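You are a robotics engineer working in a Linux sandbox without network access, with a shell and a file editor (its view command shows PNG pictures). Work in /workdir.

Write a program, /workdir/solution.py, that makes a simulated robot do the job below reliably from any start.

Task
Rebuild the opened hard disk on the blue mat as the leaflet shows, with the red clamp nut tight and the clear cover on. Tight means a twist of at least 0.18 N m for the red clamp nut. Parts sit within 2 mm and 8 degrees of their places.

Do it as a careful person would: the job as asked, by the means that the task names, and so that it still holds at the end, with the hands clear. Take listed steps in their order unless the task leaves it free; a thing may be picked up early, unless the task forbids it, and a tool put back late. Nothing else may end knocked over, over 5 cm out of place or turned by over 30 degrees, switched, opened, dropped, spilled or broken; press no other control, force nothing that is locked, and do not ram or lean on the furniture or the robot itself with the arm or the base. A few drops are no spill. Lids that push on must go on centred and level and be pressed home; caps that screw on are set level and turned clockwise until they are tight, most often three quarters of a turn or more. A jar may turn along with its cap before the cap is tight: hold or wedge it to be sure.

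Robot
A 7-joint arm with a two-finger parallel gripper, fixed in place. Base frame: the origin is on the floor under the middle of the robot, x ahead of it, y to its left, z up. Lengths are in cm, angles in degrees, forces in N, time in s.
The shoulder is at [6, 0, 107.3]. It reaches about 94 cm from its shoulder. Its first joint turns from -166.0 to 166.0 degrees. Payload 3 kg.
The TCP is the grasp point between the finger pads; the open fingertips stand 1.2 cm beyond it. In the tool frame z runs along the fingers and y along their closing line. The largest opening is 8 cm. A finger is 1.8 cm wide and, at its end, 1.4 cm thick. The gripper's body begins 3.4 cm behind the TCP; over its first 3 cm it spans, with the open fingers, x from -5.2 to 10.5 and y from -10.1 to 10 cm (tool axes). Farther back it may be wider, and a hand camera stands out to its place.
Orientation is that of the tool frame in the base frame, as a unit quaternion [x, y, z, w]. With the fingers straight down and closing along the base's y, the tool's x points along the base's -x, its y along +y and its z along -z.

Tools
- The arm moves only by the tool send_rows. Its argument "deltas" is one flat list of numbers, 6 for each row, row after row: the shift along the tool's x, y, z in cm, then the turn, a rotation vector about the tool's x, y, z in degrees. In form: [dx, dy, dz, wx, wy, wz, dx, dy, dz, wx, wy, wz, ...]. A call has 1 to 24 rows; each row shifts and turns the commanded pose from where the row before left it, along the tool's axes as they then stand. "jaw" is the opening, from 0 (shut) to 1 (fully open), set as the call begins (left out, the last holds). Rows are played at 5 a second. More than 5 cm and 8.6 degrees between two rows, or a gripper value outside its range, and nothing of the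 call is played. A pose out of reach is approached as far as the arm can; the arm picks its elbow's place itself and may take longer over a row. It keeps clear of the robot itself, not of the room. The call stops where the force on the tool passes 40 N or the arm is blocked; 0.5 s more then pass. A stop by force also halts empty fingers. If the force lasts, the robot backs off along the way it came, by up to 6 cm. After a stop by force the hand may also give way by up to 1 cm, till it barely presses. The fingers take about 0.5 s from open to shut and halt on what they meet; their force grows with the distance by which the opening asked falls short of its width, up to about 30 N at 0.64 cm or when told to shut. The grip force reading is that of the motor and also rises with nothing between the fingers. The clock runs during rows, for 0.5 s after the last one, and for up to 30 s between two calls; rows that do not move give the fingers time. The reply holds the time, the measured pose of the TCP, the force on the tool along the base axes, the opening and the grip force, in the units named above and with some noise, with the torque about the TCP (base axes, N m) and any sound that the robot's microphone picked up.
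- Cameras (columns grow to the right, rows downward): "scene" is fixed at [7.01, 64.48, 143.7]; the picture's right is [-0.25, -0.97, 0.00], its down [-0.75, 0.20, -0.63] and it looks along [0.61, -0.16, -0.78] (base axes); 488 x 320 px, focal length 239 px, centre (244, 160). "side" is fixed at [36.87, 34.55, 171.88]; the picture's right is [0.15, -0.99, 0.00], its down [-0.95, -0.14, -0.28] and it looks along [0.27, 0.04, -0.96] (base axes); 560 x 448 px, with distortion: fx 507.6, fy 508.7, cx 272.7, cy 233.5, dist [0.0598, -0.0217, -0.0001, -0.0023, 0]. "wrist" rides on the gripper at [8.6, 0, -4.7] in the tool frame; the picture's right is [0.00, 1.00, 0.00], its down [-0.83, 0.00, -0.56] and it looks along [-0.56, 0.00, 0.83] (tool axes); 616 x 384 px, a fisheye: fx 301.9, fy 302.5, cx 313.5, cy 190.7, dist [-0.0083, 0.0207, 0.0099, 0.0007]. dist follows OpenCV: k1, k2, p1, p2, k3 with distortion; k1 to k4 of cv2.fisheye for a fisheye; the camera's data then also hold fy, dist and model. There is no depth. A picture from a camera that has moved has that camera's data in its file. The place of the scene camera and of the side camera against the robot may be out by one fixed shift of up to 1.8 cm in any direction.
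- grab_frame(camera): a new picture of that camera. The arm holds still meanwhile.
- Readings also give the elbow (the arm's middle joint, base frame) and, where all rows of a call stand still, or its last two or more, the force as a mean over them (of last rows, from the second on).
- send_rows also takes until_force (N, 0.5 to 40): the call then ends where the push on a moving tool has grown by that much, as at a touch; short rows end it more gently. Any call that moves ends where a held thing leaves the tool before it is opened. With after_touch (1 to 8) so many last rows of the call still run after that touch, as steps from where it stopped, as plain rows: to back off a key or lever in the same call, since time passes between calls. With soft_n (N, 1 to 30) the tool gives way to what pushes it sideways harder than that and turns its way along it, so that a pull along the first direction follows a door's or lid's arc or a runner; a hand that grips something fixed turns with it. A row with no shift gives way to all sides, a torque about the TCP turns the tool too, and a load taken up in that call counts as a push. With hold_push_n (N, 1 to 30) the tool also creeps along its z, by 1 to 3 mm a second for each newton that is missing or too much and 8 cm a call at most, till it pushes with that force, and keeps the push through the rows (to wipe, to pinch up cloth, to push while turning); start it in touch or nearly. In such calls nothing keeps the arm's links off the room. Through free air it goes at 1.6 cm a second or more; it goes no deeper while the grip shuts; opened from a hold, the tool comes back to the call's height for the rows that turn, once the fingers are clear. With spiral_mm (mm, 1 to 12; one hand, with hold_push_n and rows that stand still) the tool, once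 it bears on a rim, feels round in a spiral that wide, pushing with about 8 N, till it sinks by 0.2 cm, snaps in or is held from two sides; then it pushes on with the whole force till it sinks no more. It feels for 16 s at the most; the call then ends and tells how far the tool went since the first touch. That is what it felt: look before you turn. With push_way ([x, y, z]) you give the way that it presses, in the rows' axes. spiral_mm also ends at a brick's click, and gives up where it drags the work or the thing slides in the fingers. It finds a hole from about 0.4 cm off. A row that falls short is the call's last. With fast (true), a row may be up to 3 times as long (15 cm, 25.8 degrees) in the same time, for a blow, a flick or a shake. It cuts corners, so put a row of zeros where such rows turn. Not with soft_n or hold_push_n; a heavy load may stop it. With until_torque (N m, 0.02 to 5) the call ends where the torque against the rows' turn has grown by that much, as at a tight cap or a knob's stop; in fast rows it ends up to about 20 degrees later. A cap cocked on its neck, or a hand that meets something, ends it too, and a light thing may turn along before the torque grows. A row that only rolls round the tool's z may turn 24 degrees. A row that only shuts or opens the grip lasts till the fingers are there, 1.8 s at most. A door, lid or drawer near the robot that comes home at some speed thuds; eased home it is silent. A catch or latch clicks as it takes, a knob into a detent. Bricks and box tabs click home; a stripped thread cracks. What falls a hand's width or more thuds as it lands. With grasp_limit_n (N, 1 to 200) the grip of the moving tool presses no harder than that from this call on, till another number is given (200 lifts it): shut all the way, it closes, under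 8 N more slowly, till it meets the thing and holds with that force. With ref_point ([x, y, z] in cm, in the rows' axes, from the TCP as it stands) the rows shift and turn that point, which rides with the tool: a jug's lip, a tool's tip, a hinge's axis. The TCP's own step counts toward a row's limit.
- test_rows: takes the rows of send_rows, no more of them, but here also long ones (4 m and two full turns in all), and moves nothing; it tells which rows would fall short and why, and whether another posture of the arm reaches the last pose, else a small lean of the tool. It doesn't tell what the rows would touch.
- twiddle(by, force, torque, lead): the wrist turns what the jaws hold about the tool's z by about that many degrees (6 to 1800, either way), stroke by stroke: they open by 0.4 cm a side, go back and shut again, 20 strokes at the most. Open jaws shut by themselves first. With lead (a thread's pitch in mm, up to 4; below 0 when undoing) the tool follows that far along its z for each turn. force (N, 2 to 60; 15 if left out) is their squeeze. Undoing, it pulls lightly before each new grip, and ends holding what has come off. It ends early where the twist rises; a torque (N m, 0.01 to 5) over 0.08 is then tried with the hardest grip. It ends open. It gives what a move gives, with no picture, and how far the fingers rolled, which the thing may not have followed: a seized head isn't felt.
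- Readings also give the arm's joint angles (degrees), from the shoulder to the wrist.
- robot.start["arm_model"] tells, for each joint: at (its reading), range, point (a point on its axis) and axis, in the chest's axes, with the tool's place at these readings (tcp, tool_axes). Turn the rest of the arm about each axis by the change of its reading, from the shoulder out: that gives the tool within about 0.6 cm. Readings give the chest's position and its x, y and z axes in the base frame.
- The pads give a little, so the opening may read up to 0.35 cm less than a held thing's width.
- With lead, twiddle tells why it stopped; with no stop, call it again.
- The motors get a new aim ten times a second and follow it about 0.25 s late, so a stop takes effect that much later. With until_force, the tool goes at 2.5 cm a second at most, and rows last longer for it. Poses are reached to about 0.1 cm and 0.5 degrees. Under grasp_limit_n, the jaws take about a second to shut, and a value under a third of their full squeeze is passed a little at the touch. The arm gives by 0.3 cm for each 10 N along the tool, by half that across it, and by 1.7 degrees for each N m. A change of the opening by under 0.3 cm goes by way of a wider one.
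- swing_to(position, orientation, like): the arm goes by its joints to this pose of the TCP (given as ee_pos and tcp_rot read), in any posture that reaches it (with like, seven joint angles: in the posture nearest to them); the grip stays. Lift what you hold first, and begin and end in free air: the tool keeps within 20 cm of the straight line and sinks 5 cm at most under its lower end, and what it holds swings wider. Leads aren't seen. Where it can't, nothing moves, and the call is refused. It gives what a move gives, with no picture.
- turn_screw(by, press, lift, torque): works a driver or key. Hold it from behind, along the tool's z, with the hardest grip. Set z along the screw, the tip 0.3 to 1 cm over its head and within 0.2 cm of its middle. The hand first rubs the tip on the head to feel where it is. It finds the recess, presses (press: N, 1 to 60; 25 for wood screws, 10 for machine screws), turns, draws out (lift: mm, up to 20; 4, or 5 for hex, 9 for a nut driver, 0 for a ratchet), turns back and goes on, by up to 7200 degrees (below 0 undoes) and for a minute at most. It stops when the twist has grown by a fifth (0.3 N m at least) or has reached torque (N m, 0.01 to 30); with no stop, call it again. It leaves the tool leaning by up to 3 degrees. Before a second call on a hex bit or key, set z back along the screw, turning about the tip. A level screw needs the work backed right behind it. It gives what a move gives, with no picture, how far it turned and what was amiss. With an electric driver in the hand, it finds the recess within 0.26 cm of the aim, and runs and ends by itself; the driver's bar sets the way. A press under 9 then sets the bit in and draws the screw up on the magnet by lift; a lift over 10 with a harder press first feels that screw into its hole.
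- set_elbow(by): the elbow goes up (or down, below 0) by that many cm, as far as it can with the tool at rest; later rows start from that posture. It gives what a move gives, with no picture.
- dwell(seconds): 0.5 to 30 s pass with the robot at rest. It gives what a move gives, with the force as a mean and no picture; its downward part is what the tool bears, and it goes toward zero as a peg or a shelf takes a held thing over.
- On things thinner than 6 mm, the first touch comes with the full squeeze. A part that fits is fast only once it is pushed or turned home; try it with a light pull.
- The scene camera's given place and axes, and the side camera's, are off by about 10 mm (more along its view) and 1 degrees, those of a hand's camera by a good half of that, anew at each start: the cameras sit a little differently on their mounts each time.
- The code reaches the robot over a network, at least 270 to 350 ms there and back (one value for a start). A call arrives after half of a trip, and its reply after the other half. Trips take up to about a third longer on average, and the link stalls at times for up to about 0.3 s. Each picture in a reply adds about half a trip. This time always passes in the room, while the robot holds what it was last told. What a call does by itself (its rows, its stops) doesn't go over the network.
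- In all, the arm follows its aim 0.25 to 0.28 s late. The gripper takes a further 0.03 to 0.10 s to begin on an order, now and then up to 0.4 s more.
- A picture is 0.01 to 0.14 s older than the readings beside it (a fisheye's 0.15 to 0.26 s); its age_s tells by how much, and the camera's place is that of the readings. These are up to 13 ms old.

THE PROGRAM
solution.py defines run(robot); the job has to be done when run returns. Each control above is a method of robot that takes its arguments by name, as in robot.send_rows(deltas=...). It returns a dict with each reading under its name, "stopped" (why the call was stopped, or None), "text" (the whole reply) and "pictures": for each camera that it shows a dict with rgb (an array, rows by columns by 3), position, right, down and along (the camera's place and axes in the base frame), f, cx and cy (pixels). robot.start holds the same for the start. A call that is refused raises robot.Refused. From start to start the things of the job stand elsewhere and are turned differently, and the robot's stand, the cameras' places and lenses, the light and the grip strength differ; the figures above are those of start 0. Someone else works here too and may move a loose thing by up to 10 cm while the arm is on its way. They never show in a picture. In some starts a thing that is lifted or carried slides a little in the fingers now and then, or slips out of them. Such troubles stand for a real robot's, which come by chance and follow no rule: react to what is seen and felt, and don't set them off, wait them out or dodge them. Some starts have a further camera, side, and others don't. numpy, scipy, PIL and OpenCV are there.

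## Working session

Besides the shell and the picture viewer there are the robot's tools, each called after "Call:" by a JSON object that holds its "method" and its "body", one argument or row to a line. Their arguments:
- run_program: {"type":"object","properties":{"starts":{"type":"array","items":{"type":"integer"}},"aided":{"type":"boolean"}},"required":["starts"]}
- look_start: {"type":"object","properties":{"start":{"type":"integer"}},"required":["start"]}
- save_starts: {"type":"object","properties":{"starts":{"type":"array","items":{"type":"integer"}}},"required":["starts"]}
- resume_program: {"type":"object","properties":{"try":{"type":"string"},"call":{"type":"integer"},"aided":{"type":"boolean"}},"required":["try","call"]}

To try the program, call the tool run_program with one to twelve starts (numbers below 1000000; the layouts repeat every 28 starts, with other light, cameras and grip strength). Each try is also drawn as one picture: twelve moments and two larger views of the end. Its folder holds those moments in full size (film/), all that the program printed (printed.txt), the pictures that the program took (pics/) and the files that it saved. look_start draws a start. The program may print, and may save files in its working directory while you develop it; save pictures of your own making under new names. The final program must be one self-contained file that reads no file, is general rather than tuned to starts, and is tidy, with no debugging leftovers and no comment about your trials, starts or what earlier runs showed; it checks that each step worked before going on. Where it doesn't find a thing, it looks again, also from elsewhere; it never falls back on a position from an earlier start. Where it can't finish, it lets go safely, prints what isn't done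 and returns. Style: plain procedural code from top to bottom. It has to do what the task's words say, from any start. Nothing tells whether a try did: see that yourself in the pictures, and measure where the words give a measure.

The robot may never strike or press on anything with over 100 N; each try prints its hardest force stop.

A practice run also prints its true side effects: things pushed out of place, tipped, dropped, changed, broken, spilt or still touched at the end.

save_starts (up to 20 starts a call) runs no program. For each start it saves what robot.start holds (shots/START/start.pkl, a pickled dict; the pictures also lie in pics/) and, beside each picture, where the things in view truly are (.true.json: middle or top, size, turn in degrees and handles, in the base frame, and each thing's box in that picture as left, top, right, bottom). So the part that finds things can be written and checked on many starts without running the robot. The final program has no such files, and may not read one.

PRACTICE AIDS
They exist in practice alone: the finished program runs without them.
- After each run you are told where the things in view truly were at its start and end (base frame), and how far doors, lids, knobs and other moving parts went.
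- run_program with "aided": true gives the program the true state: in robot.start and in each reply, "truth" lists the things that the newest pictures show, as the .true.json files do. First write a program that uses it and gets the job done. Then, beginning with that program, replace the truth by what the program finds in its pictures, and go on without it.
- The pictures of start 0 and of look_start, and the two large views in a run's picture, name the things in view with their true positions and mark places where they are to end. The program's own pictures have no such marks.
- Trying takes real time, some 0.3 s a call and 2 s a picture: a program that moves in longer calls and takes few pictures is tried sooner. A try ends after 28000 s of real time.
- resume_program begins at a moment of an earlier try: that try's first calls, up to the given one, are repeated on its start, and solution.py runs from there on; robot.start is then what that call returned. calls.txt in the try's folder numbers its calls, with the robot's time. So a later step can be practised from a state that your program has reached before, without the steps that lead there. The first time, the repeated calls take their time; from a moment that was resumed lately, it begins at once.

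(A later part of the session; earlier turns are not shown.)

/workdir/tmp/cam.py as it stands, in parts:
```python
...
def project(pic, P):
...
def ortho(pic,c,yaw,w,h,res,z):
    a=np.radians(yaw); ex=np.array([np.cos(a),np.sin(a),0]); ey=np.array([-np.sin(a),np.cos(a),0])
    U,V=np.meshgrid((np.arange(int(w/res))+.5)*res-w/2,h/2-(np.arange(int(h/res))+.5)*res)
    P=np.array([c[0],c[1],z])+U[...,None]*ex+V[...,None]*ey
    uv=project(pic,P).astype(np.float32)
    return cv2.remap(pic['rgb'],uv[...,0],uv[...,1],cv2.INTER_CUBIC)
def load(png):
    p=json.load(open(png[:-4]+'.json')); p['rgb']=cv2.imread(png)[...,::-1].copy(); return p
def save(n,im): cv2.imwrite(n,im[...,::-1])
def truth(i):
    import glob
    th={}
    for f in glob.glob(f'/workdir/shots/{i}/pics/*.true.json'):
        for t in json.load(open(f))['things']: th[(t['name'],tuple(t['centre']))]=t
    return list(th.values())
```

View /workdir/tmp/a.png

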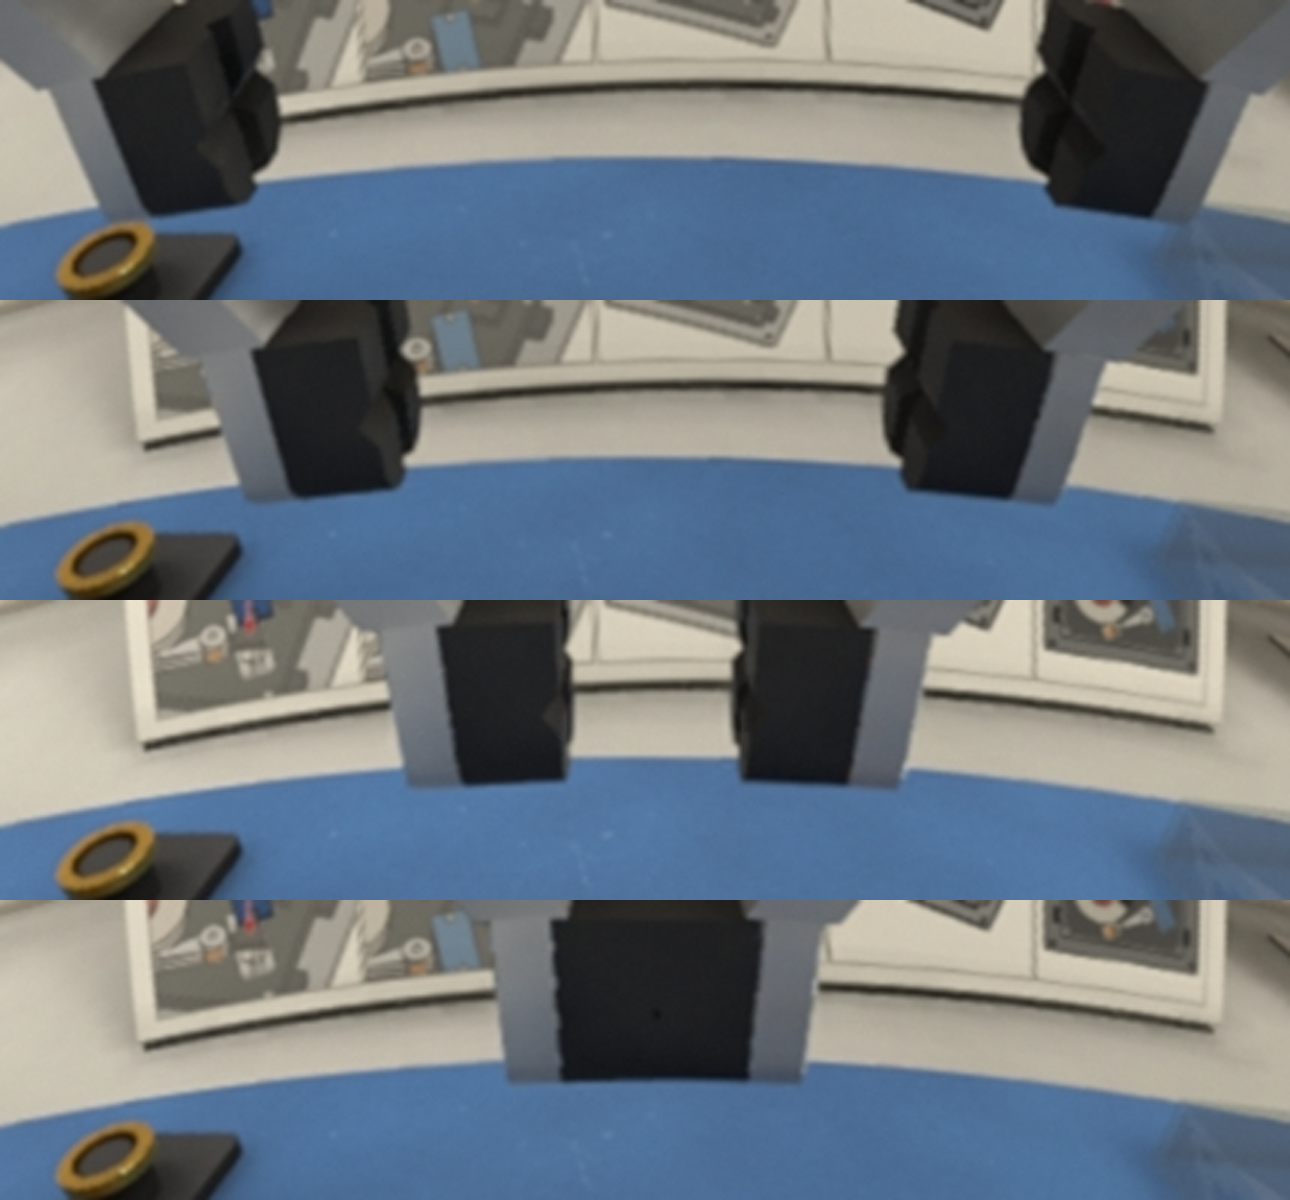

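View /workdir/tmp/m.png

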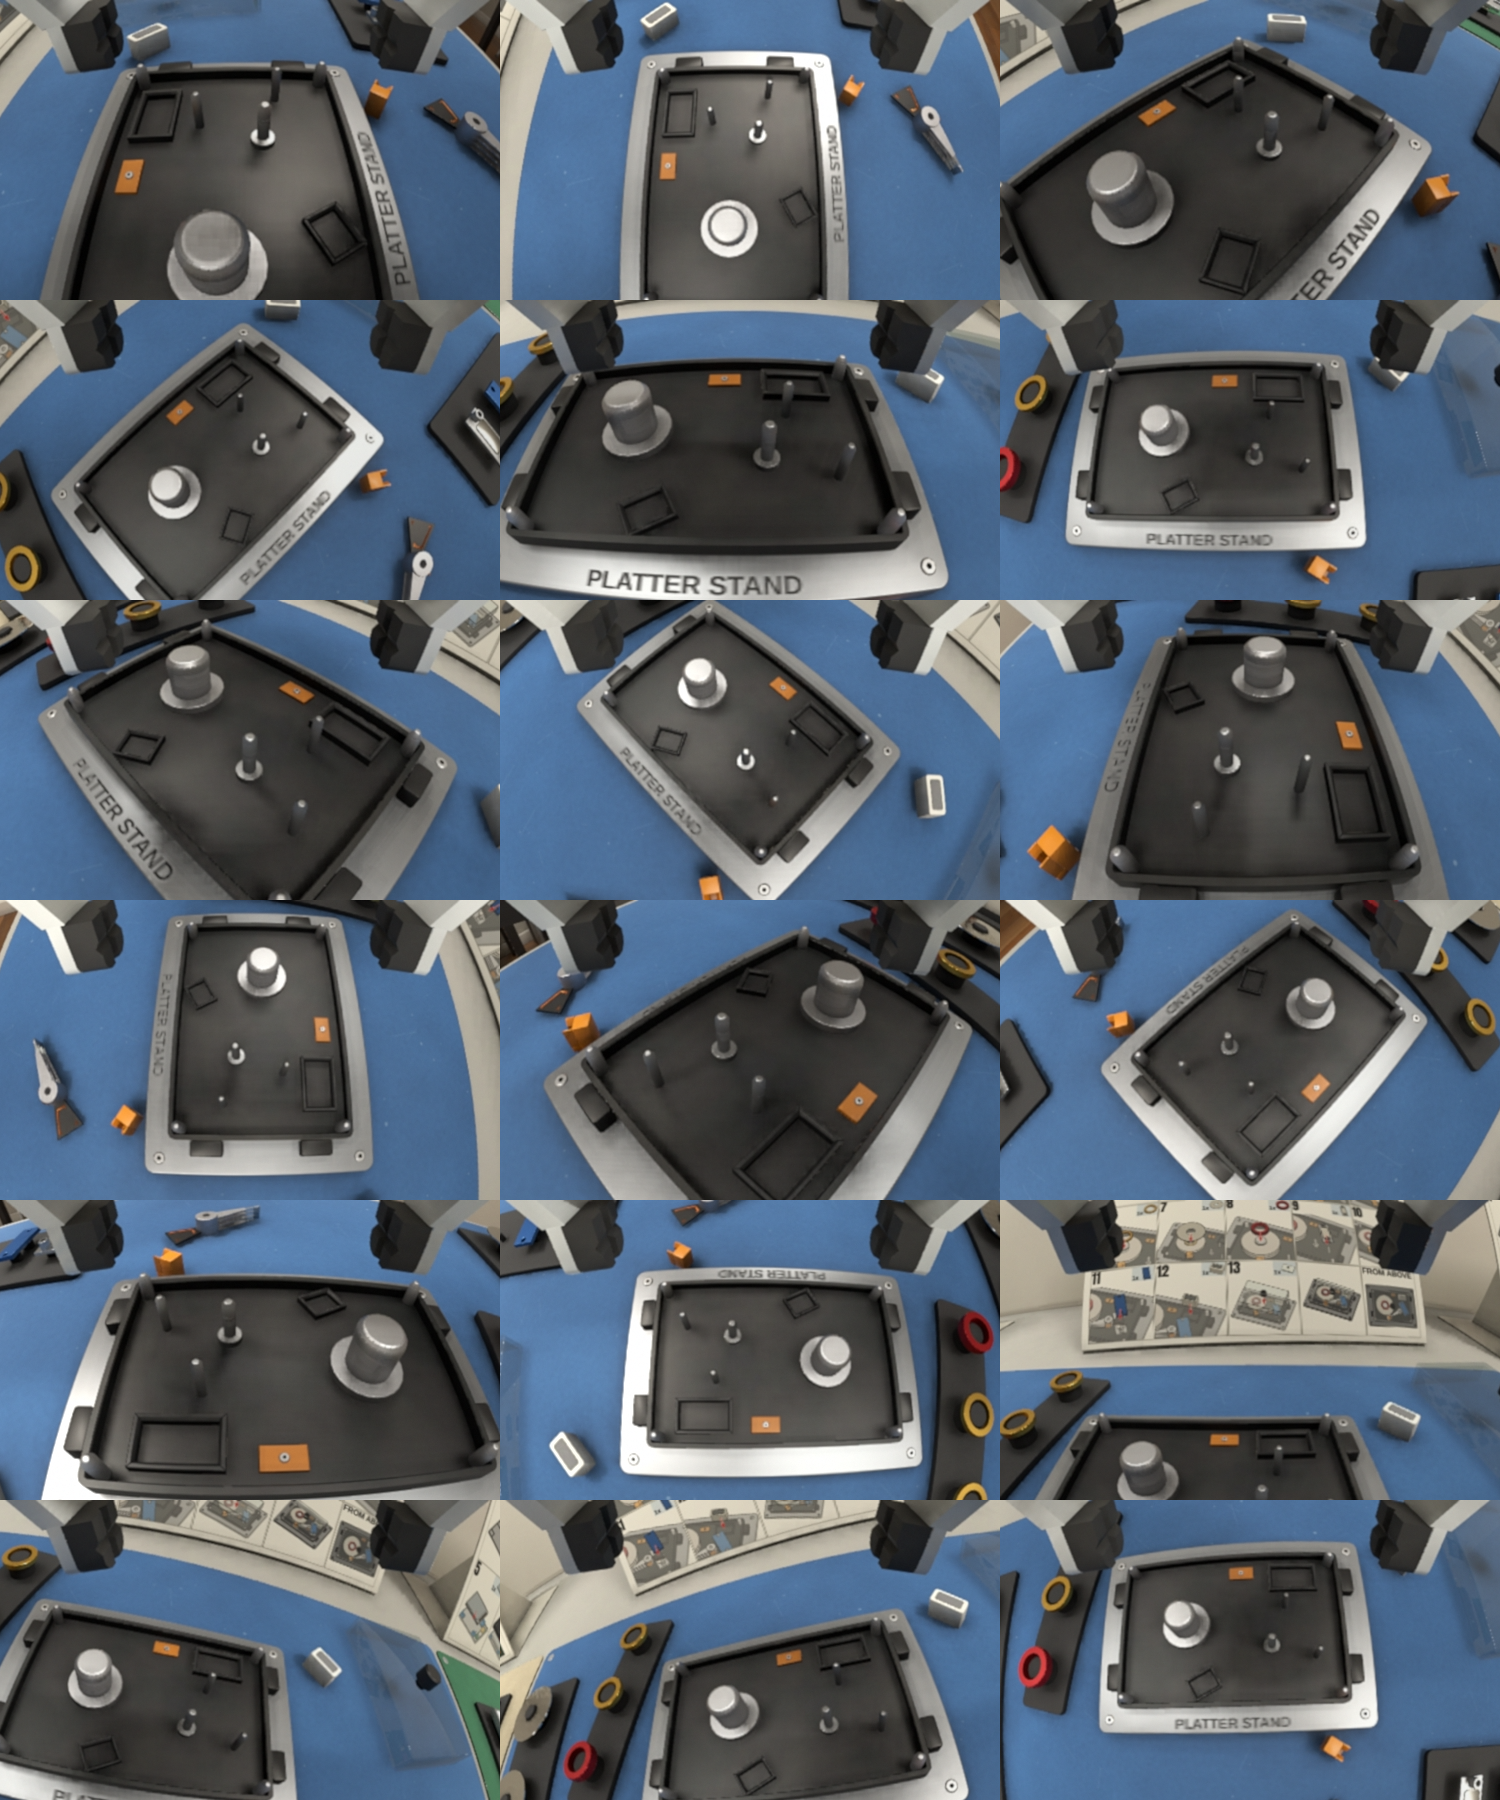

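```bash
cd /workdir; cat > tmp/ba0.py <<'E'
import sys; sys.path.insert(0,'tmp')
from cam import *
import glob
from scipy.spatial.transform import Rotation as Rot
from scipy.optimize import least_squares
d='runs/006_start0/'
rs=[pickle.load(open(f,'rb')) for f in sorted(glob.glob(d+'*.pkl'))+sorted(glob.glob('runs/005_start0/*.pkl'))]
A=[];b=[]
for r in rs:
    p=r['pictures']['wrist']; l=r['last']; R=Rot.from_quat(l['tcp_rot']).as_matrix()
    A.append(np.hstack([R,np.eye(3)])); b.append(p['position']-l['ee_pos'])
for sl in (slice(0,37),slice(37,None)):
    AA=np.vstack(A[sl]);bb=np.hstack(b[sl]); x=np.linalg.lstsq(AA,bb,rcond=None)[0]; print(x,(AA@x-bb).reshape(-1,3).std(0))
print(np.mean([Rot.from_quat(r['last']['tcp_rot']).as_matrix().T@np.array([r['pictures']['wrist'][k] for k in('right','down','along')]).T for r in rs],0))
P=[pickle.load(open(d+f'd{k}.pkl','rb'))['pictures']['wrist'] for k in range(18)]
save('tmp/m.png',np.vstack([np.hstack([ortho(P[k],(62,43),-45,24,20,0.04,75.8) for k in ks]) for ks in ((1,5),(9,13))]))
E
python3 tmp/ba0.py
```

```text
[ 8.57706239e+00  9.58768787e-04 -4.75280813e+00 -3.02665258e-02
  8.93535183e-02 -1.06847184e-01] [0.01469532 0.01687247 0.01775334]
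[ 8.60458117  0.88442632 -4.76029132  0.61648069 -0.52060806 -0.10924326] [0.02727304 0.02225221 0.02509904]
[[-7.78794007e-04 -8.27075274e-01 -5.62105592e-01]
 [ 1.00000177e+00 -4.76365075e-04 -6.95404510e-04]
 [ 3.11648597e-04 -5.62081411e-01  8.27071409e-01]]
```

View /workdir/tmp/m.png

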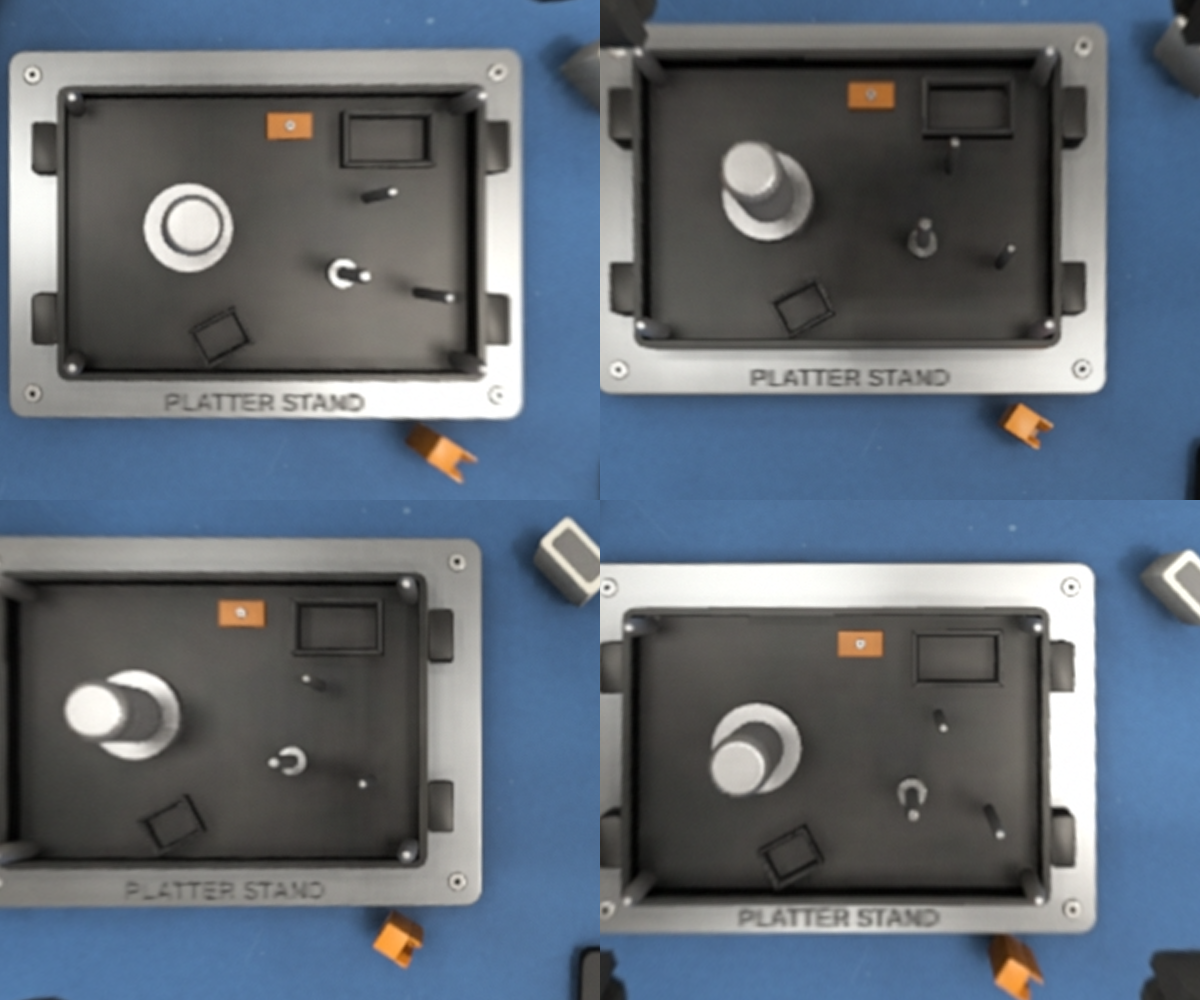

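```bash
cd /workdir; cat > tmp/ba1.py <<'E'
import sys; sys.path.insert(0,'tmp')
from cam import *
import glob
from scipy.spatial.transform import Rotation as Rot
from scipy.optimize import least_squares
np.set_printoptions(precision=3,suppress=True,linewidth=160)
d='runs/006_start0/'
P=[pickle.load(open(d+f'd{k}.pkl','rb'))['pictures']['wrist'] for k in range(18)]
def corr(p,x):
    C=np.array([p['right'],p['down'],p['along']]).T; C=Rot.from_matrix(C).as_matrix()
    q=dict(p); q['position']=p['position']+C@x[:3]; C2=C@Rot.from_rotvec(np.radians(x[3:6])).as_matrix()
    q['right'],q['down'],q['along']=C2.T
    if len(x)>6: q['f']=p['f']*(1+x[6]/100); q['fy']=p['fy']*(1+x[6]/100); q['cx']=p['cx']+x[7]; q['cy']=p['cy']+x[8]
    return q
def w(u,v,z=75.8):
    a=np.radians(-45); x=(u-300)*.04;y=(250-v)*.04
    return np.array([62+x*np.cos(a)-y*np.sin(a),43+x*np.sin(a)+y*np.cos(a),z])
man={1:{0:(32,75),1:(497,72),2:(33,394),3:(497,395),4:(290,126)},5:{1:(483,46),2:(18,370),3:(482,369),4:(270,94)},9:{1:(457,62),3:(457,381),4:(241,112)},13:{0:(8,88),1:(471,87),3:(471,409),4:(260,144)}}
obs=[(k,j,project(P[k],w(*uv))) for k in man for j,uv in man[k].items()]
X=np.array([w(*man[1][j]) for j in range(5)])
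def solve(obs,X,n=6,prior=1):
    def res(v):
        Q=[corr(p,v[:n]) for p in P]; XX=v[n:].reshape(-1,3)
        return np.concatenate([project(Q[k],XX[j])-uv for k,j,uv in obs]+[v[:6]*0.5*prior])
    s=least_squares(res,np.r_[np.zeros(n),X.ravel()],loss='soft_l1',f_scale=0.5)
    r=s.fun[:-6].reshape(-1,2)
    print('cal',s.x[:n],'rms',np.sqrt((r**2).mean()),'med',np.median(np.abs(r)),len(obs)); return s.x[:n],s.x[n:].reshape(-1,3),r,s
cal,X,r,s=solve(obs,X)
def dot(q,Xj,rad):
    res=0.02; o=ortho(q,Xj[:2],0,2.0,2.0,res,Xj[2]).astype(np.float32).mean(2)
    o=np.log(o+15)
    g=cv2.GaussianBlur(o,(0,0),0.16/res)-cv2.GaussianBlur(o,(0,0),0.06/res)
    yy,xx=np.mgrid[:100,:100]; g2=np.where(np.hypot(xx-49.5,yy-49.5)*res<rad,g,-9)
    v,u=np.unravel_index(g2.argmax(),g.shape)
    du=(g[v,u-1]-g[v,u+1])/(2*(g[v,u-1]-2*g[v,u]+g[v,u+1])); dv=(g[v-1,u]-g[v+1,u])/(2*(g[v-1,u]-2*g[v,u]+g[v+1,u]))
    return project(q,Xj+np.array([(u+du-49.5)*res,(49.5-v-dv)*res,0])),g[v,u]
for rad in (0.3,0.15):
    obs=[]
    for k,p in enumerate(P):
        q=corr(p,cal)
        for j in range(5):
            uv=project(q,X[j])
            if not(10<uv[0]<606 and 10<uv[1]<374): continue
            if uv[1]>305 and (90<uv[0]<200 or 420<uv[0]<530): continue
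            u2,sc=dot(q,X[j],rad)
            if sc>0.06: obs.append((k,j,u2))
    cal,X,r,s=solve(obs,X,6,0.05)
print(X)
for k in range(18):
    print(k,[ (o[1],np.round(rr,2).tolist()) for o,rr in zip(obs,r) if o[0]==k])
print(np.sqrt(np.diag(np.linalg.inv(s.jac.T@s.jac)))[:9]*0.2)
c9,X9,r,s=solve(obs,X,9,0.05); print(X9)
print(np.linalg.norm(X[0]-X[1]),np.linalg.norm(X[2]-X[3]),np.linalg.norm(X[0]-X[2]),np.linalg.norm(X[1]-X[3]))
pickle.dump((cal,X),open('tmp/cal0.pkl','wb'))
E
python3 tmp/ba1.py
```

```text
cal [ 0.228  0.316  0.319  0.52  -0.106 -0.094] rms 0.23776040464547238 med 0.15607876621687922 16
cal [ 0.311  0.246  0.095  0.834 -0.299 -0.225] rms 1.686975179422826 med 0.36485442846245064 46
cal [ 0.284  0.246  0.093  0.766 -0.201  0.021] rms 1.2901340014137812 med 0.2933850972130898 44
[[59.384 54.723 77.971]
 [70.968 43.14  77.933]
 [51.389 46.734 77.963]
 [62.966 35.122 77.932]
 [64.415 47.178 78.334]]
0 [(4, [4.27, -1.99])]
1 [(0, [-0.05, -0.04]), (1, [-0.12, 0.59]), (2, [-0.16, 0.24]), (3, [-0.3, -0.02])]
2 [(3, [2.08, 0.1]), (4, [-0.12, 0.59])]
3 [(0, [0.09, 0.59]), (1, [-0.34, 0.23]), (2, [-0.27, 0.27]), (3, [-0.01, -0.09])]
4 [(4, [3.07, -1.59])]
5 [(1, [-0.11, 0.17]), (2, [0.19, 0.71]), (3, [-0.24, 0.2])]
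6 [(0, [6.36, -1.86]), (4, [-0.32, 0.96])]
7 [(1, [-0.05, -0.15]), (2, [-0.11, 0.67]), (3, [-0.7, 0.09])]
8 [(0, [-1.33, 0.62]), (4, [-3.03, 1.06])]
9 [(0, [-0.29, 0.3]), (1, [-0.04, 0.09]), (2, [-0.09, 0.89]), (3, [0.11, -0.13])]
10 [(0, [1.13, -0.02]), (2, [0.83, -0.26]), (4, [2.84, -0.5])]
11 [(0, [0.15, -0.34]), (1, [-0.19, -0.33]), (2, [-0.11, -0.0]), (3, [0.28, -0.16])]
12 [(4, [0.09, 0.6])]
13 [(0, [-0.15, 0.01]), (1, [-0.51, -0.06]), (2, [-0.35, -0.2]), (3, [-0.19, 0.39])]
14 []
15 [(4, [-0.42, -1.02])]
16 [(2, [-3.53, -0.33]), (4, [-0.03, -0.42])]
17 [(1, [1.57, -1.77]), (2, [1.73, -1.22]), (3, [2.16, -2.42])]
[0.013 0.024 0.034 0.055 0.037 0.131 0.027 0.031 0.029]
cal [  0.193   0.27    1.216   3.318   0.604  -0.966  -6.585   3.018 -10.2  ] rms 1.2883777644601904 med 0.26862268176408577 44
[[59.146 54.79  78.109]
 [71.065 43.299 77.927]
 [51.178 46.592 78.002]
 [63.124 35.059 77.912]
 [64.314 47.12  78.265]]
16.38191964628113 16.397128543689213 11.303365533217931 11.32868036238013
```

```bash
cd /workdir; cat > tmp/t.py <<'E'
import sys; sys.path.insert(0,'tmp')
from cam import *
p=load('shots/0/pics/000_wrist.png')
for t in json.load(open('shots/0/pics/000_wrist.true.json'))['things']:
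    b=t['box']; print(t['name'],np.round(project(p,t['centre']),1),(b[0]+b[2])/2,(b[1]+b[3])/2)
d='runs/006_start0/'
for k in (1,4,5,9):
    r=pickle.load(open(d+f'd{k}.pkl','rb')); p=r['pictures']['wrist']; print(k,p['position'],r['last']['ee_pos'],p['along'],p['age_s'])
    im=p['rgb'].copy()
    for t in truth(0):
        c=np.array(t['centre']); c[2]=t['foot_top_z'][1]; u=project(p,c); cv2.circle(im,(int(u[0]),int(u[1])),3,(255,0,0),-1)
    save(f'tmp/t{k}.png',im)
save('tmp/a.png',np.vstack([np.hstack([cv2.imread(f'tmp/t{k}.png')[...,::-1] for k in ks]) for ks in ((1,4),(5,9))]))
E
python3 tmp/t.py
```

```text
platter [600.  166.1] 606.5 166.5
spacer ring [545.2 235.1] 550.5 240.0
platter [588. 120.] 595.0 119.0
spacer ring [543.8 211.2] 549.5 215.5
platter [566.8  60.4] 573.5 57.0
orange head ramp [397.2 242.6] 400.0 249.5
silver magnet yoke [320.9 267.5] 320.0 273.5
head stack [384.6 207.2] 383.0 210.5
blue magnet yoke [299.1 279. ] 298.0 287.0
white air filter [410.2 300.3] 412.5 308.0
clear service cover [363.5 330.9] 364.5 329.5
red clamp nut [541.4 183.6] 547.0 186.5
parts board [291.4 281. ] 293.5 277.0
platter board [583.4 117.3] 565.5 90.0
ring board [540.3 207.1] 539.5 202.5
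1 [57.65 47.49 94.4 ] [62.04, 43.05, 86.91] [ 0.15   -0.1503 -0.9772] 0.181
4 [55.85 37.06 86.57] [61.92, 43.05, 81.91] [ 0.3946  0.3954 -0.8295] 0.152
5 [57.67 38.57 94.45] [62.07, 42.87, 86.96] [ 0.1525  0.1498 -0.9769] 0.168
9 [66.42 38.59 94.37] [62.03, 42.88, 86.92] [-0.1557  0.1505 -0.9763] 0.175
```

View /workdir/tmp/a.png

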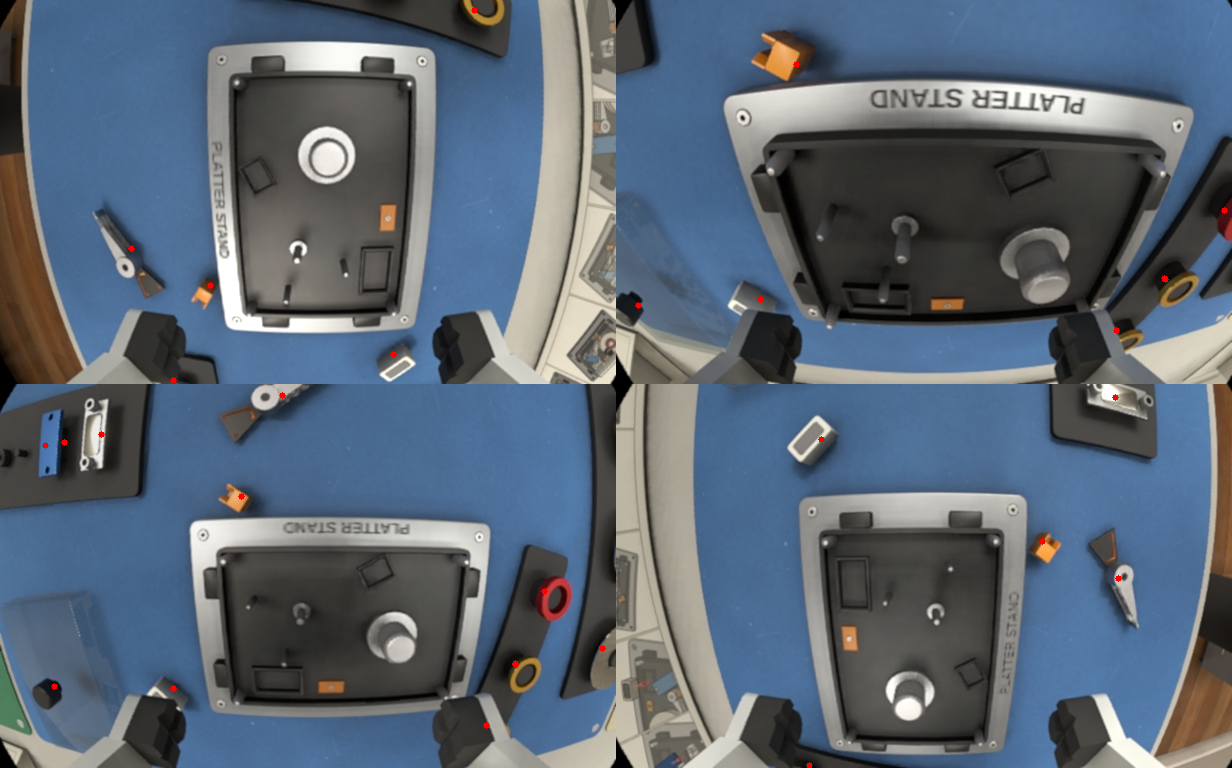

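```bash
cd /workdir; python3 - <<'E'
s=open('tmp/ba1.py').read()
s=s.replace("X=np.array([w(","obs+=[(4,3,np.array([126,118.])),(4,2,np.array([562,124.])),(4,4,np.array([331,305.]))]\nX=np.array([w(")
s=s.replace("cal,X,r,s=solve(obs,X)\n","cal,X,r,s=solve(obs,X,6,0.1); print(X)\n")
s=s.replace("for rad in (0.3,0.15)","for rad in (0.4,0.25,0.15)")
open('tmp/ba1.py','w').write(s)
E
python3 tmp/ba1.py
```

```text
cal [ 0.222 -0.352  1.707  0.402 -0.075 -0.256] rms 0.24371722764395282 med 0.16736600474114027 19
[[59.237 54.981 75.808]
 [71.169 43.2   75.855]
 [51.07  46.75  75.755]
 [63.017 34.989 75.868]
 [64.363 47.118 76.302]]
cal [ 0.179 -0.29   1.563  0.583  0.091 -0.021] rms 1.8604867787243489 med 0.13717859907345087 60
cal [ 0.164 -0.307  1.553  0.533  0.136 -0.067] rms 0.8433368028136823 med 0.19013467160009156 69
cal [ 0.172 -0.293  1.543  0.557  0.113 -0.054] rms 8.897201066838035 med 0.1998121008127356 70
[[59.259 55.046 75.952]
 [71.203 43.158 75.971]
 [51.06  46.794 75.965]
 [62.997 34.913 75.972]
 [64.278 48.605 75.035]]
0 [(3, [0.42, -0.45])]
1 [(0, [-0.21, -0.33]), (1, [-0.19, 0.0]), (2, [-0.43, -0.11]), (3, [-0.13, -0.21])]
2 [(0, [0.17, 0.21]), (1, [1.01, 1.47]), (3, [0.42, -0.03])]
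3 [(0, [-0.36, -0.05]), (1, [-0.15, -0.12]), (2, [-0.23, -0.1]), (3, [0.08, 0.0])]
4 [(2, [-0.17, 0.26]), (3, [-0.31, 0.24])]
5 [(1, [0.1, 0.02]), (2, [0.05, -0.0]), (3, [-0.07, 0.01]), (4, [0.64, 1.68])]
6 [(1, [-0.28, 0.09]), (2, [-0.26, 0.21]), (4, [-2.78, 0.3])]
7 [(1, [0.06, 0.04]), (2, [-0.12, -0.21]), (3, [-0.11, 0.16])]
8 [(0, [-2.82, -0.44]), (1, [0.23, -0.42]), (2, [0.21, -0.34]), (3, [0.33, -0.27]), (4, [-3.61, -0.27])]
9 [(0, [0.24, -0.12]), (1, [0.02, -0.13]), (2, [0.26, -0.07]), (3, [0.43, -0.1]), (4, [0.16, 1.16])]
10 [(0, [0.25, 0.05]), (2, [-2.53, 0.25]), (3, [-0.1, 0.55]), (4, [2.34, -0.1])]
11 [(0, [0.26, -0.13]), (1, [0.11, -0.31]), (2, [0.34, -0.26]), (3, [0.09, -0.16]), (4, [2.86, 1.21])]
12 [(0, [-0.02, -0.05]), (1, [-0.63, 0.04]), (2, [-1.53, -0.07]), (3, [-0.42, -0.09]), (4, [-0.06, -0.45])]
13 [(0, [-0.31, 0.04]), (1, [-0.25, 0.02]), (2, [-0.13, 0.03]), (3, [-0.28, -0.05]), (4, [3.71, 7.51])]
14 [(0, [0.09, 0.25]), (1, [0.03, 0.34]), (4, [0.54, 0.11])]
15 [(0, [-0.13, 0.11]), (1, [-0.09, -0.01]), (2, [-0.39, -0.01]), (3, [0.12, 0.03]), (4, [97.64, -37.57])]
16 [(0, [0.16, -0.08]), (1, [0.09, 0.15]), (2, [0.21, -0.23]), (3, [-0.35, 0.03]), (4, [-0.36, 0.1])]
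17 [(1, [0.06, -0.21]), (2, [-0.03, -0.07]), (3, [0.01, -0.06]), (4, [0.68, 0.34])]
[0.009 0.013 0.01  0.026 0.027 0.028 0.008 0.016 0.016]
cal [ 0.172 -0.306  1.53   0.662  0.103 -0.051  0.095 -0.049 -0.727] rms 8.902433162098307 med 0.18960853293536672 70
[[59.261 55.042 75.955]
 [71.204 43.159 75.967]
 [51.064 46.794 75.965]
 [62.998 34.912 75.967]
 [64.279 48.609 75.029]]
16.852190708170376 16.84175315171323 11.633296611804166 11.632067947987604
```

```bash
cd /workdir; cat > tmp/m0.py <<'E'
import sys; sys.path.insert(0,'tmp')
from cam import *
import glob
from scipy.spatial.transform import Rotation as Rot
from scipy.optimize import least_squares
np.set_printoptions(precision=3,suppress=True,linewidth=160)
cal,X=pickle.load(open('tmp/cal0.pkl','rb'))
def corr(p,x=cal):
    C=np.array([p['right'],p['down'],p['along']]).T; C=Rot.from_matrix(C).as_matrix()
    q=dict(p); q['position']=p['position']+C@x[:3]; C2=C@Rot.from_rotvec(np.radians(x[3:6])).as_matrix()
    q['right'],q['down'],q['along']=C2.T
    return q
def inframe(q,c,yaw):
    R=Rot.from_euler('z',yaw,degrees=True).as_matrix(); q=dict(q)
    q['position']=R.T@(q['position']-c)
    for k in('right','down','along'): q[k]=R.T@q[k]
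    return q
def L(n,d='runs/006_start0/'): return corr(pickle.load(open(d+n+'.pkl','rb'))['pictures']['wrist'])
DC=np.r_[X[:4,:2].mean(0),75.2]; e=X[1]-X[0]+X[3]-X[2]; DY=np.degrees(np.arctan2(e[1],e[0]))
def grid(o,c,w,h,res,step=0.5):
    o=o.copy()
    for x in np.arange(np.ceil((c[0]-w/2)/step)*step,c[0]+w/2,step):
        u=int(round((x-c[0]+w/2)/res-.5)); o[:8,u:u+1]=(255,255,0); 
        if abs(x-round(x))<1e-6: cv2.putText(o,f'{x:.0f}',(u-4,20),0,0.4,(255,255,0),1)
        for y in np.arange(np.ceil((c[1]-h/2)/step)*step,c[1]+h/2,step):
            v=int(round((c[1]+h/2-y)/res-.5)); o[v:v+1,u:u+1]=(0,255,0)
    for y in np.arange(np.ceil((c[1]-h/2)/step)*step,c[1]+h/2,step):
        v=int(round((c[1]+h/2-y)/res-.5)); o[v:v+1,:8]=(255,255,0)
        if abs(y-round(y))<1e-6: cv2.putText(o,f'{y:.0f}',(10,v+4),0,0.4,(255,255,0),1)
    return o
def gam(o,g=0.6): return (255*(o/255.)**g).astype(np.uint8)
if __name__=='__main__':
    print(DC,DY)
    P=[inframe(L(f'd{k}'),DC,DY) for k in range(18)]
    def med(z,ks,c=(0,0),w=19,h=14,res=0.0125): return np.median([ortho(P[k],c,0,w,h,res,z) for k in ks],0).astype(np.uint8)
    o=med(1.05,(1,3,5,7,9,11,13))
    save('tmp/a.png',grid(gam(o),(0,0),19,14,0.0125))
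E
python3 tmp/m0.py
```

```text
[61.13  44.978 75.2  ] -44.86475817079938
```

View /workdir/tmp/a.png

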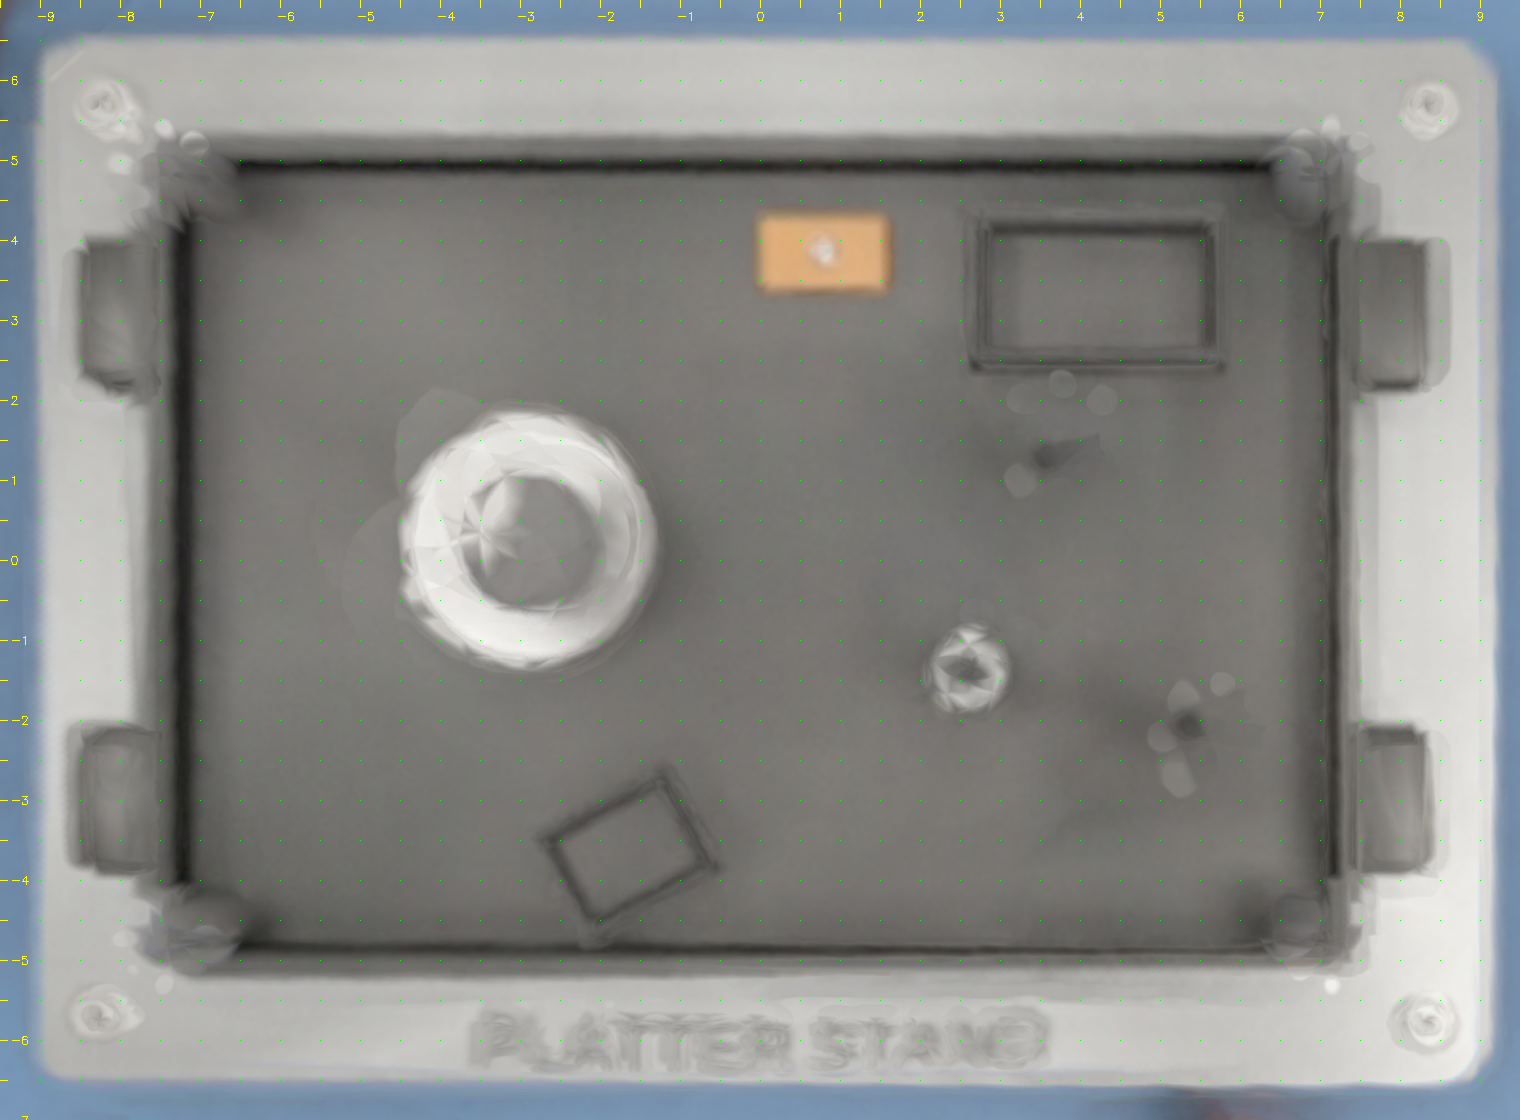

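```bash
cd /workdir; cat > tmp/m1.py <<'E'
import sys; sys.path.insert(0,'tmp')
from m0 import *
P=[inframe(L(f'd{k}'),DC,DY) for k in range(18)]
def vis(q,X):
    uv=project(q,X)
    return (8<uv[...,0])&(uv[...,0]<608)&(8<uv[...,1])&(uv[...,1]<376)&~((uv[...,1]>300)&(((uv[...,0]>60)&(uv[...,0]<200))|((uv[...,0]>420)&(uv[...,0]<560))))
def blob(q,Xj,rad,s1=0.05,sign=1):
    res=0.02; o=ortho(q,Xj[:2],0,2.0,2.0,res,Xj[2]).astype(np.float32).mean(2)
    g=sign*(cv2.GaussianBlur(o,(0,0),s1/res)-cv2.GaussianBlur(o,(0,0),3*s1/res))
    yy,xx=np.mgrid[:100,:100]; g2=np.where(np.hypot(xx-49.5,yy-49.5)*res<rad,g,-999)
    v,u=np.unravel_index(g2.argmax(),g.shape)
    du=(g[v,u-1]-g[v,u+1])/(2*(g[v,u-1]-2*g[v,u]+g[v,u+1])); dv=(g[v-1,u]-g[v+1,u])/(2*(g[v-1,u]-2*g[v,u]+g[v+1,u]))
    return project(q,Xj+np.array([(u+np.clip(du,-1,1)-49.5)*res,(49.5-v-np.clip(dv,-1,1))*res,0])),g[v,u]
def hits(q,pts,tan,reach,pol=0,chan=None):
    uv=project(q,pts); t=project(q,pts+0.01*tan)-uv; t/=np.linalg.norm(t,axis=1)[:,None]+1e-9
    n=np.stack([t[:,1],-t[:,0]],1)
    s=np.arange(-reach-1,reach+1.01,0.25)
    m=(uv[:,None]+s[None,:,None]*n[:,None]).astype(np.float32)
    v=cv2.remap(q['rgb'].astype(np.float32),m[...,0],m[...,1],cv2.INTER_CUBIC)
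    g=v[:,4:]-v[:,:-4]; s=s[2:-2]
    g=np.linalg.norm(g,axis=2) if pol==0 else pol*g@(np.ones(3)/1.7 if chan is None else np.array(chan))
    i=np.clip(g.argmax(1),1,len(s)-2); k=np.arange(len(i)); a,b,c=g[k,i-1],g[k,i],g[k,i+1]
    ok=(b>=a)&(b>=c)&(b>4)&vis(q,pts)
    off=s[i]+0.25*(a-c)/(2*(a-2*b+c)-1e-9)
    return uv+off[:,None]*n,n,ok
def fit(model,x,P,reaches=(4,2.5,2,1.5),name=''):
    x=np.array(x,float)
    for reach in reaches:
        H=[]
        for q in P:
            for j,(pts,tan,pol,keep) in enumerate(model(x,q['position'])):
                h,n,ok=hits(q,pts,tan,reach,pol); H.append((q,j,h,n,ok&keep))
        def res(v):
            out=[]; last=None
            for q,j,h,n,ok in H:
                if q is not last: M=model(v,q['position']); last=q
                out.append(((project(q,M[j][0])-h)*n).sum(1)[ok])
            return np.concatenate(out+[(v-x)*0.3])
        s=least_squares(res,x,loss='cauchy',f_scale=0.4); x=s.x
    print(name,x,'n',len(s.fun),'med',np.median(np.abs(s.fun)).round(3)); return x
def circ(c,r,n=48):
    a=np.arange(n)*2*np.pi/n; d=np.stack([np.cos(a),np.sin(a),0*a],1); return np.array(c)+r*d,np.stack([-d[:,1],d[:,0],0*a],1),d
def seg(a,b,n=10):
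    a=np.array(a,float);b=np.array(b,float); t=np.linspace(0.12,0.88,n)[:,None]; return a+t*(b-a),np.tile((b-a)/np.linalg.norm(b-a),(n,1))
def sides(c,r,z0,z1,cam,pol=0):
    d=np.array([c[0]-cam[0],c[1]-cam[1],0]); D=np.linalg.norm(d); d/=D; e=np.array([-d[1],d[0],0]); out=[]
    k=min(r/D,0.99)
    for sg in (1,-1):
        o=np.array([c[0],c[1],0])+r*(sg*e*np.sqrt(1-k*k)-d*k)
        p,t=seg(o+[0,0,z0],o+[0,0,z1],8); out.append((p,t*sg,pol,np.full(8,D>4)))
    return out
def rect(c,a,w,h,z,n=10):
    R=Rot.from_euler('z',a,degrees=True).as_matrix(); K=[np.array([c[0],c[1],z])+R@np.array([sx*w/2,sy*h/2,0]) for sx,sy in((1,-1),(1,1),(-1,1),(-1,-1))]
    return [seg(K[i],K[(i+1)%4],n) for i in range(4)]
if __name__=='__main__':
    for nm,x in dict(pivot=(2.6,-1.37,2.7),pa=(3.6,1.3,2.4),pb=(5.35,-2.07,2.4),c1=(6.8,4.55,2.3),c2=(6.8,-4.55,2.3),c3=(-6.8,4.55,2.3),c4=(-6.8,-4.55,2.3),tag=(0.8,3.85,1.1)).items():
        x=np.array(x)
        for rad in (0.5,0.25,0.15):
            O=[(q,)+blob(q,x,rad) for q in P if vis(q,x)]
            s=least_squares(lambda v:np.concatenate([project(q,v)-u for q,u,sc in O]),x,loss='cauchy',f_scale=0.5); x=s.x
        print(nm,x,len(O),np.median(np.abs(s.fun)).round(2))
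    def flange(x,cam):
        p,t,d=circ(x[:3],x[3]); dd=(np.r_[x[:2],0]-cam*[1,1,0]); dd/=np.linalg.norm(dd); return [(p,t,0,np.abs(d@dd-0.2)<0.55)]
    fit(flange,(-2.9,0.25,1.3,1.55),P,name='flange')
    fit(lambda x,cam:sides(x,x[2],1.9,2.6,cam),(-2.9,0.25,0.95),P,name='hub sides')
    def top(x,cam):
        p,t,d=circ(x[:3],x[3]); dd=(np.r_[x[:2],0]-cam*[1,1,0]); dd/=np.linalg.norm(dd); return [(p,t,0,d@dd>0.3)]
    fit(top,(-2.9,0.25,3.0,0.85),P,name='hub top far')
    for nm,x in dict(pivot=(2.6,-1.37,.2),pa=(3.6,1.3,.15),pb=(5.35,-2.07,.15)).items(): fit(lambda x,cam:sides(x,x[2],1.7,2.3,cam),x,P,name=nm)
    fit(lambda x,cam:[(p,t,0,np.ones(10,bool)) for p,t in rect(x[:2],x[2],x[3],x[4],x[5])],(0.8,3.85,0,1.6,1,1.05),P,name='tag')
    fit(lambda x,cam:[(p,t,0,(p-cam)@np.array([t[0,1],-t[0,0],0])>0) for p,t in rect(x[:2],x[2],x[3],x[4],x[5],30)],(0,0,0,18.4,13.2,0.6),P,name='stand far top')
    fit(lambda x,cam:[(p,t,0,(p-cam)@np.array([t[0,1],-t[0,0],0])>0) for p,t in rect(x[:2],x[2],x[3],x[4],x[5],30)],(0,0,0,14.7,10.2,1.5),P,name='wall far top')
    for nm,c in dict(hub=(-2.9,0.25,2),ramp=(-1.65,-3.63,1.1),piv=(4,-1,1.7),filt=(4.2,3.35,1.1)).items():
        out=[]
        for k in (2,4,6,8,10,12):
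            u=project(P[k],np.array(c)); im=cv2.getRectSubPix(P[k]['rgb'],(130,110),(float(u[0]),float(u[1])))[::-1,::-1]
            out.append(cv2.resize(gam(im),None,fx=3,fy=3,interpolation=cv2.INTER_CUBIC))
        save(f'tmp/{nm}.png',np.vstack([np.hstack(out[:3]),np.hstack(out[3:])]))
    save('tmp/a.png',np.vstack([cv2.imread(f'tmp/{n}.png')[330:,:,::-1] for n in('hub','ramp','piv','filt')]))
E
python3 tmp/m1.py
```

```text
pivot [ 2.638 -1.421  2.899] 18 0.41
pa [3.58  1.267 2.753] 18 0.24
pb [ 5.374 -2.105  2.745] 18 0.23
c1 [6.737 4.449 2.338] 18 0.18
c2 [ 6.741 -4.469  2.313] 18 0.22
c3 [-6.722  4.463  2.326] 14 0.27
c4 [-6.719 -4.462  2.328] 16 0.16
tag [0.837 3.764 1.168] 18 0.41
flange [-2.813  0.203  1.396  1.543] n 331 med 0.186
hub sides [-2.812  0.199  0.961] n 253 med 0.235
hub top far [-2.819  0.2    3.331  0.766] n 344 med 0.22
pivot [ 2.606 -1.397  0.237] n 266 med 0.299
pa [3.572 1.273 0.198] n 214 med 0.254
pb [ 5.362 -2.088  0.192] n 234 med 0.257
tag [ 0.807  3.814 -0.189  1.58   0.889  1.147] n 726 med 0.205
stand far top [ 0.009  0.001 -0.044 18.571 13.347  0.688] n 1704 med 0.189
wall far top [-0.     0.007 -0.055 14.722 10.202  1.597] n 1502 med 0.225
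```

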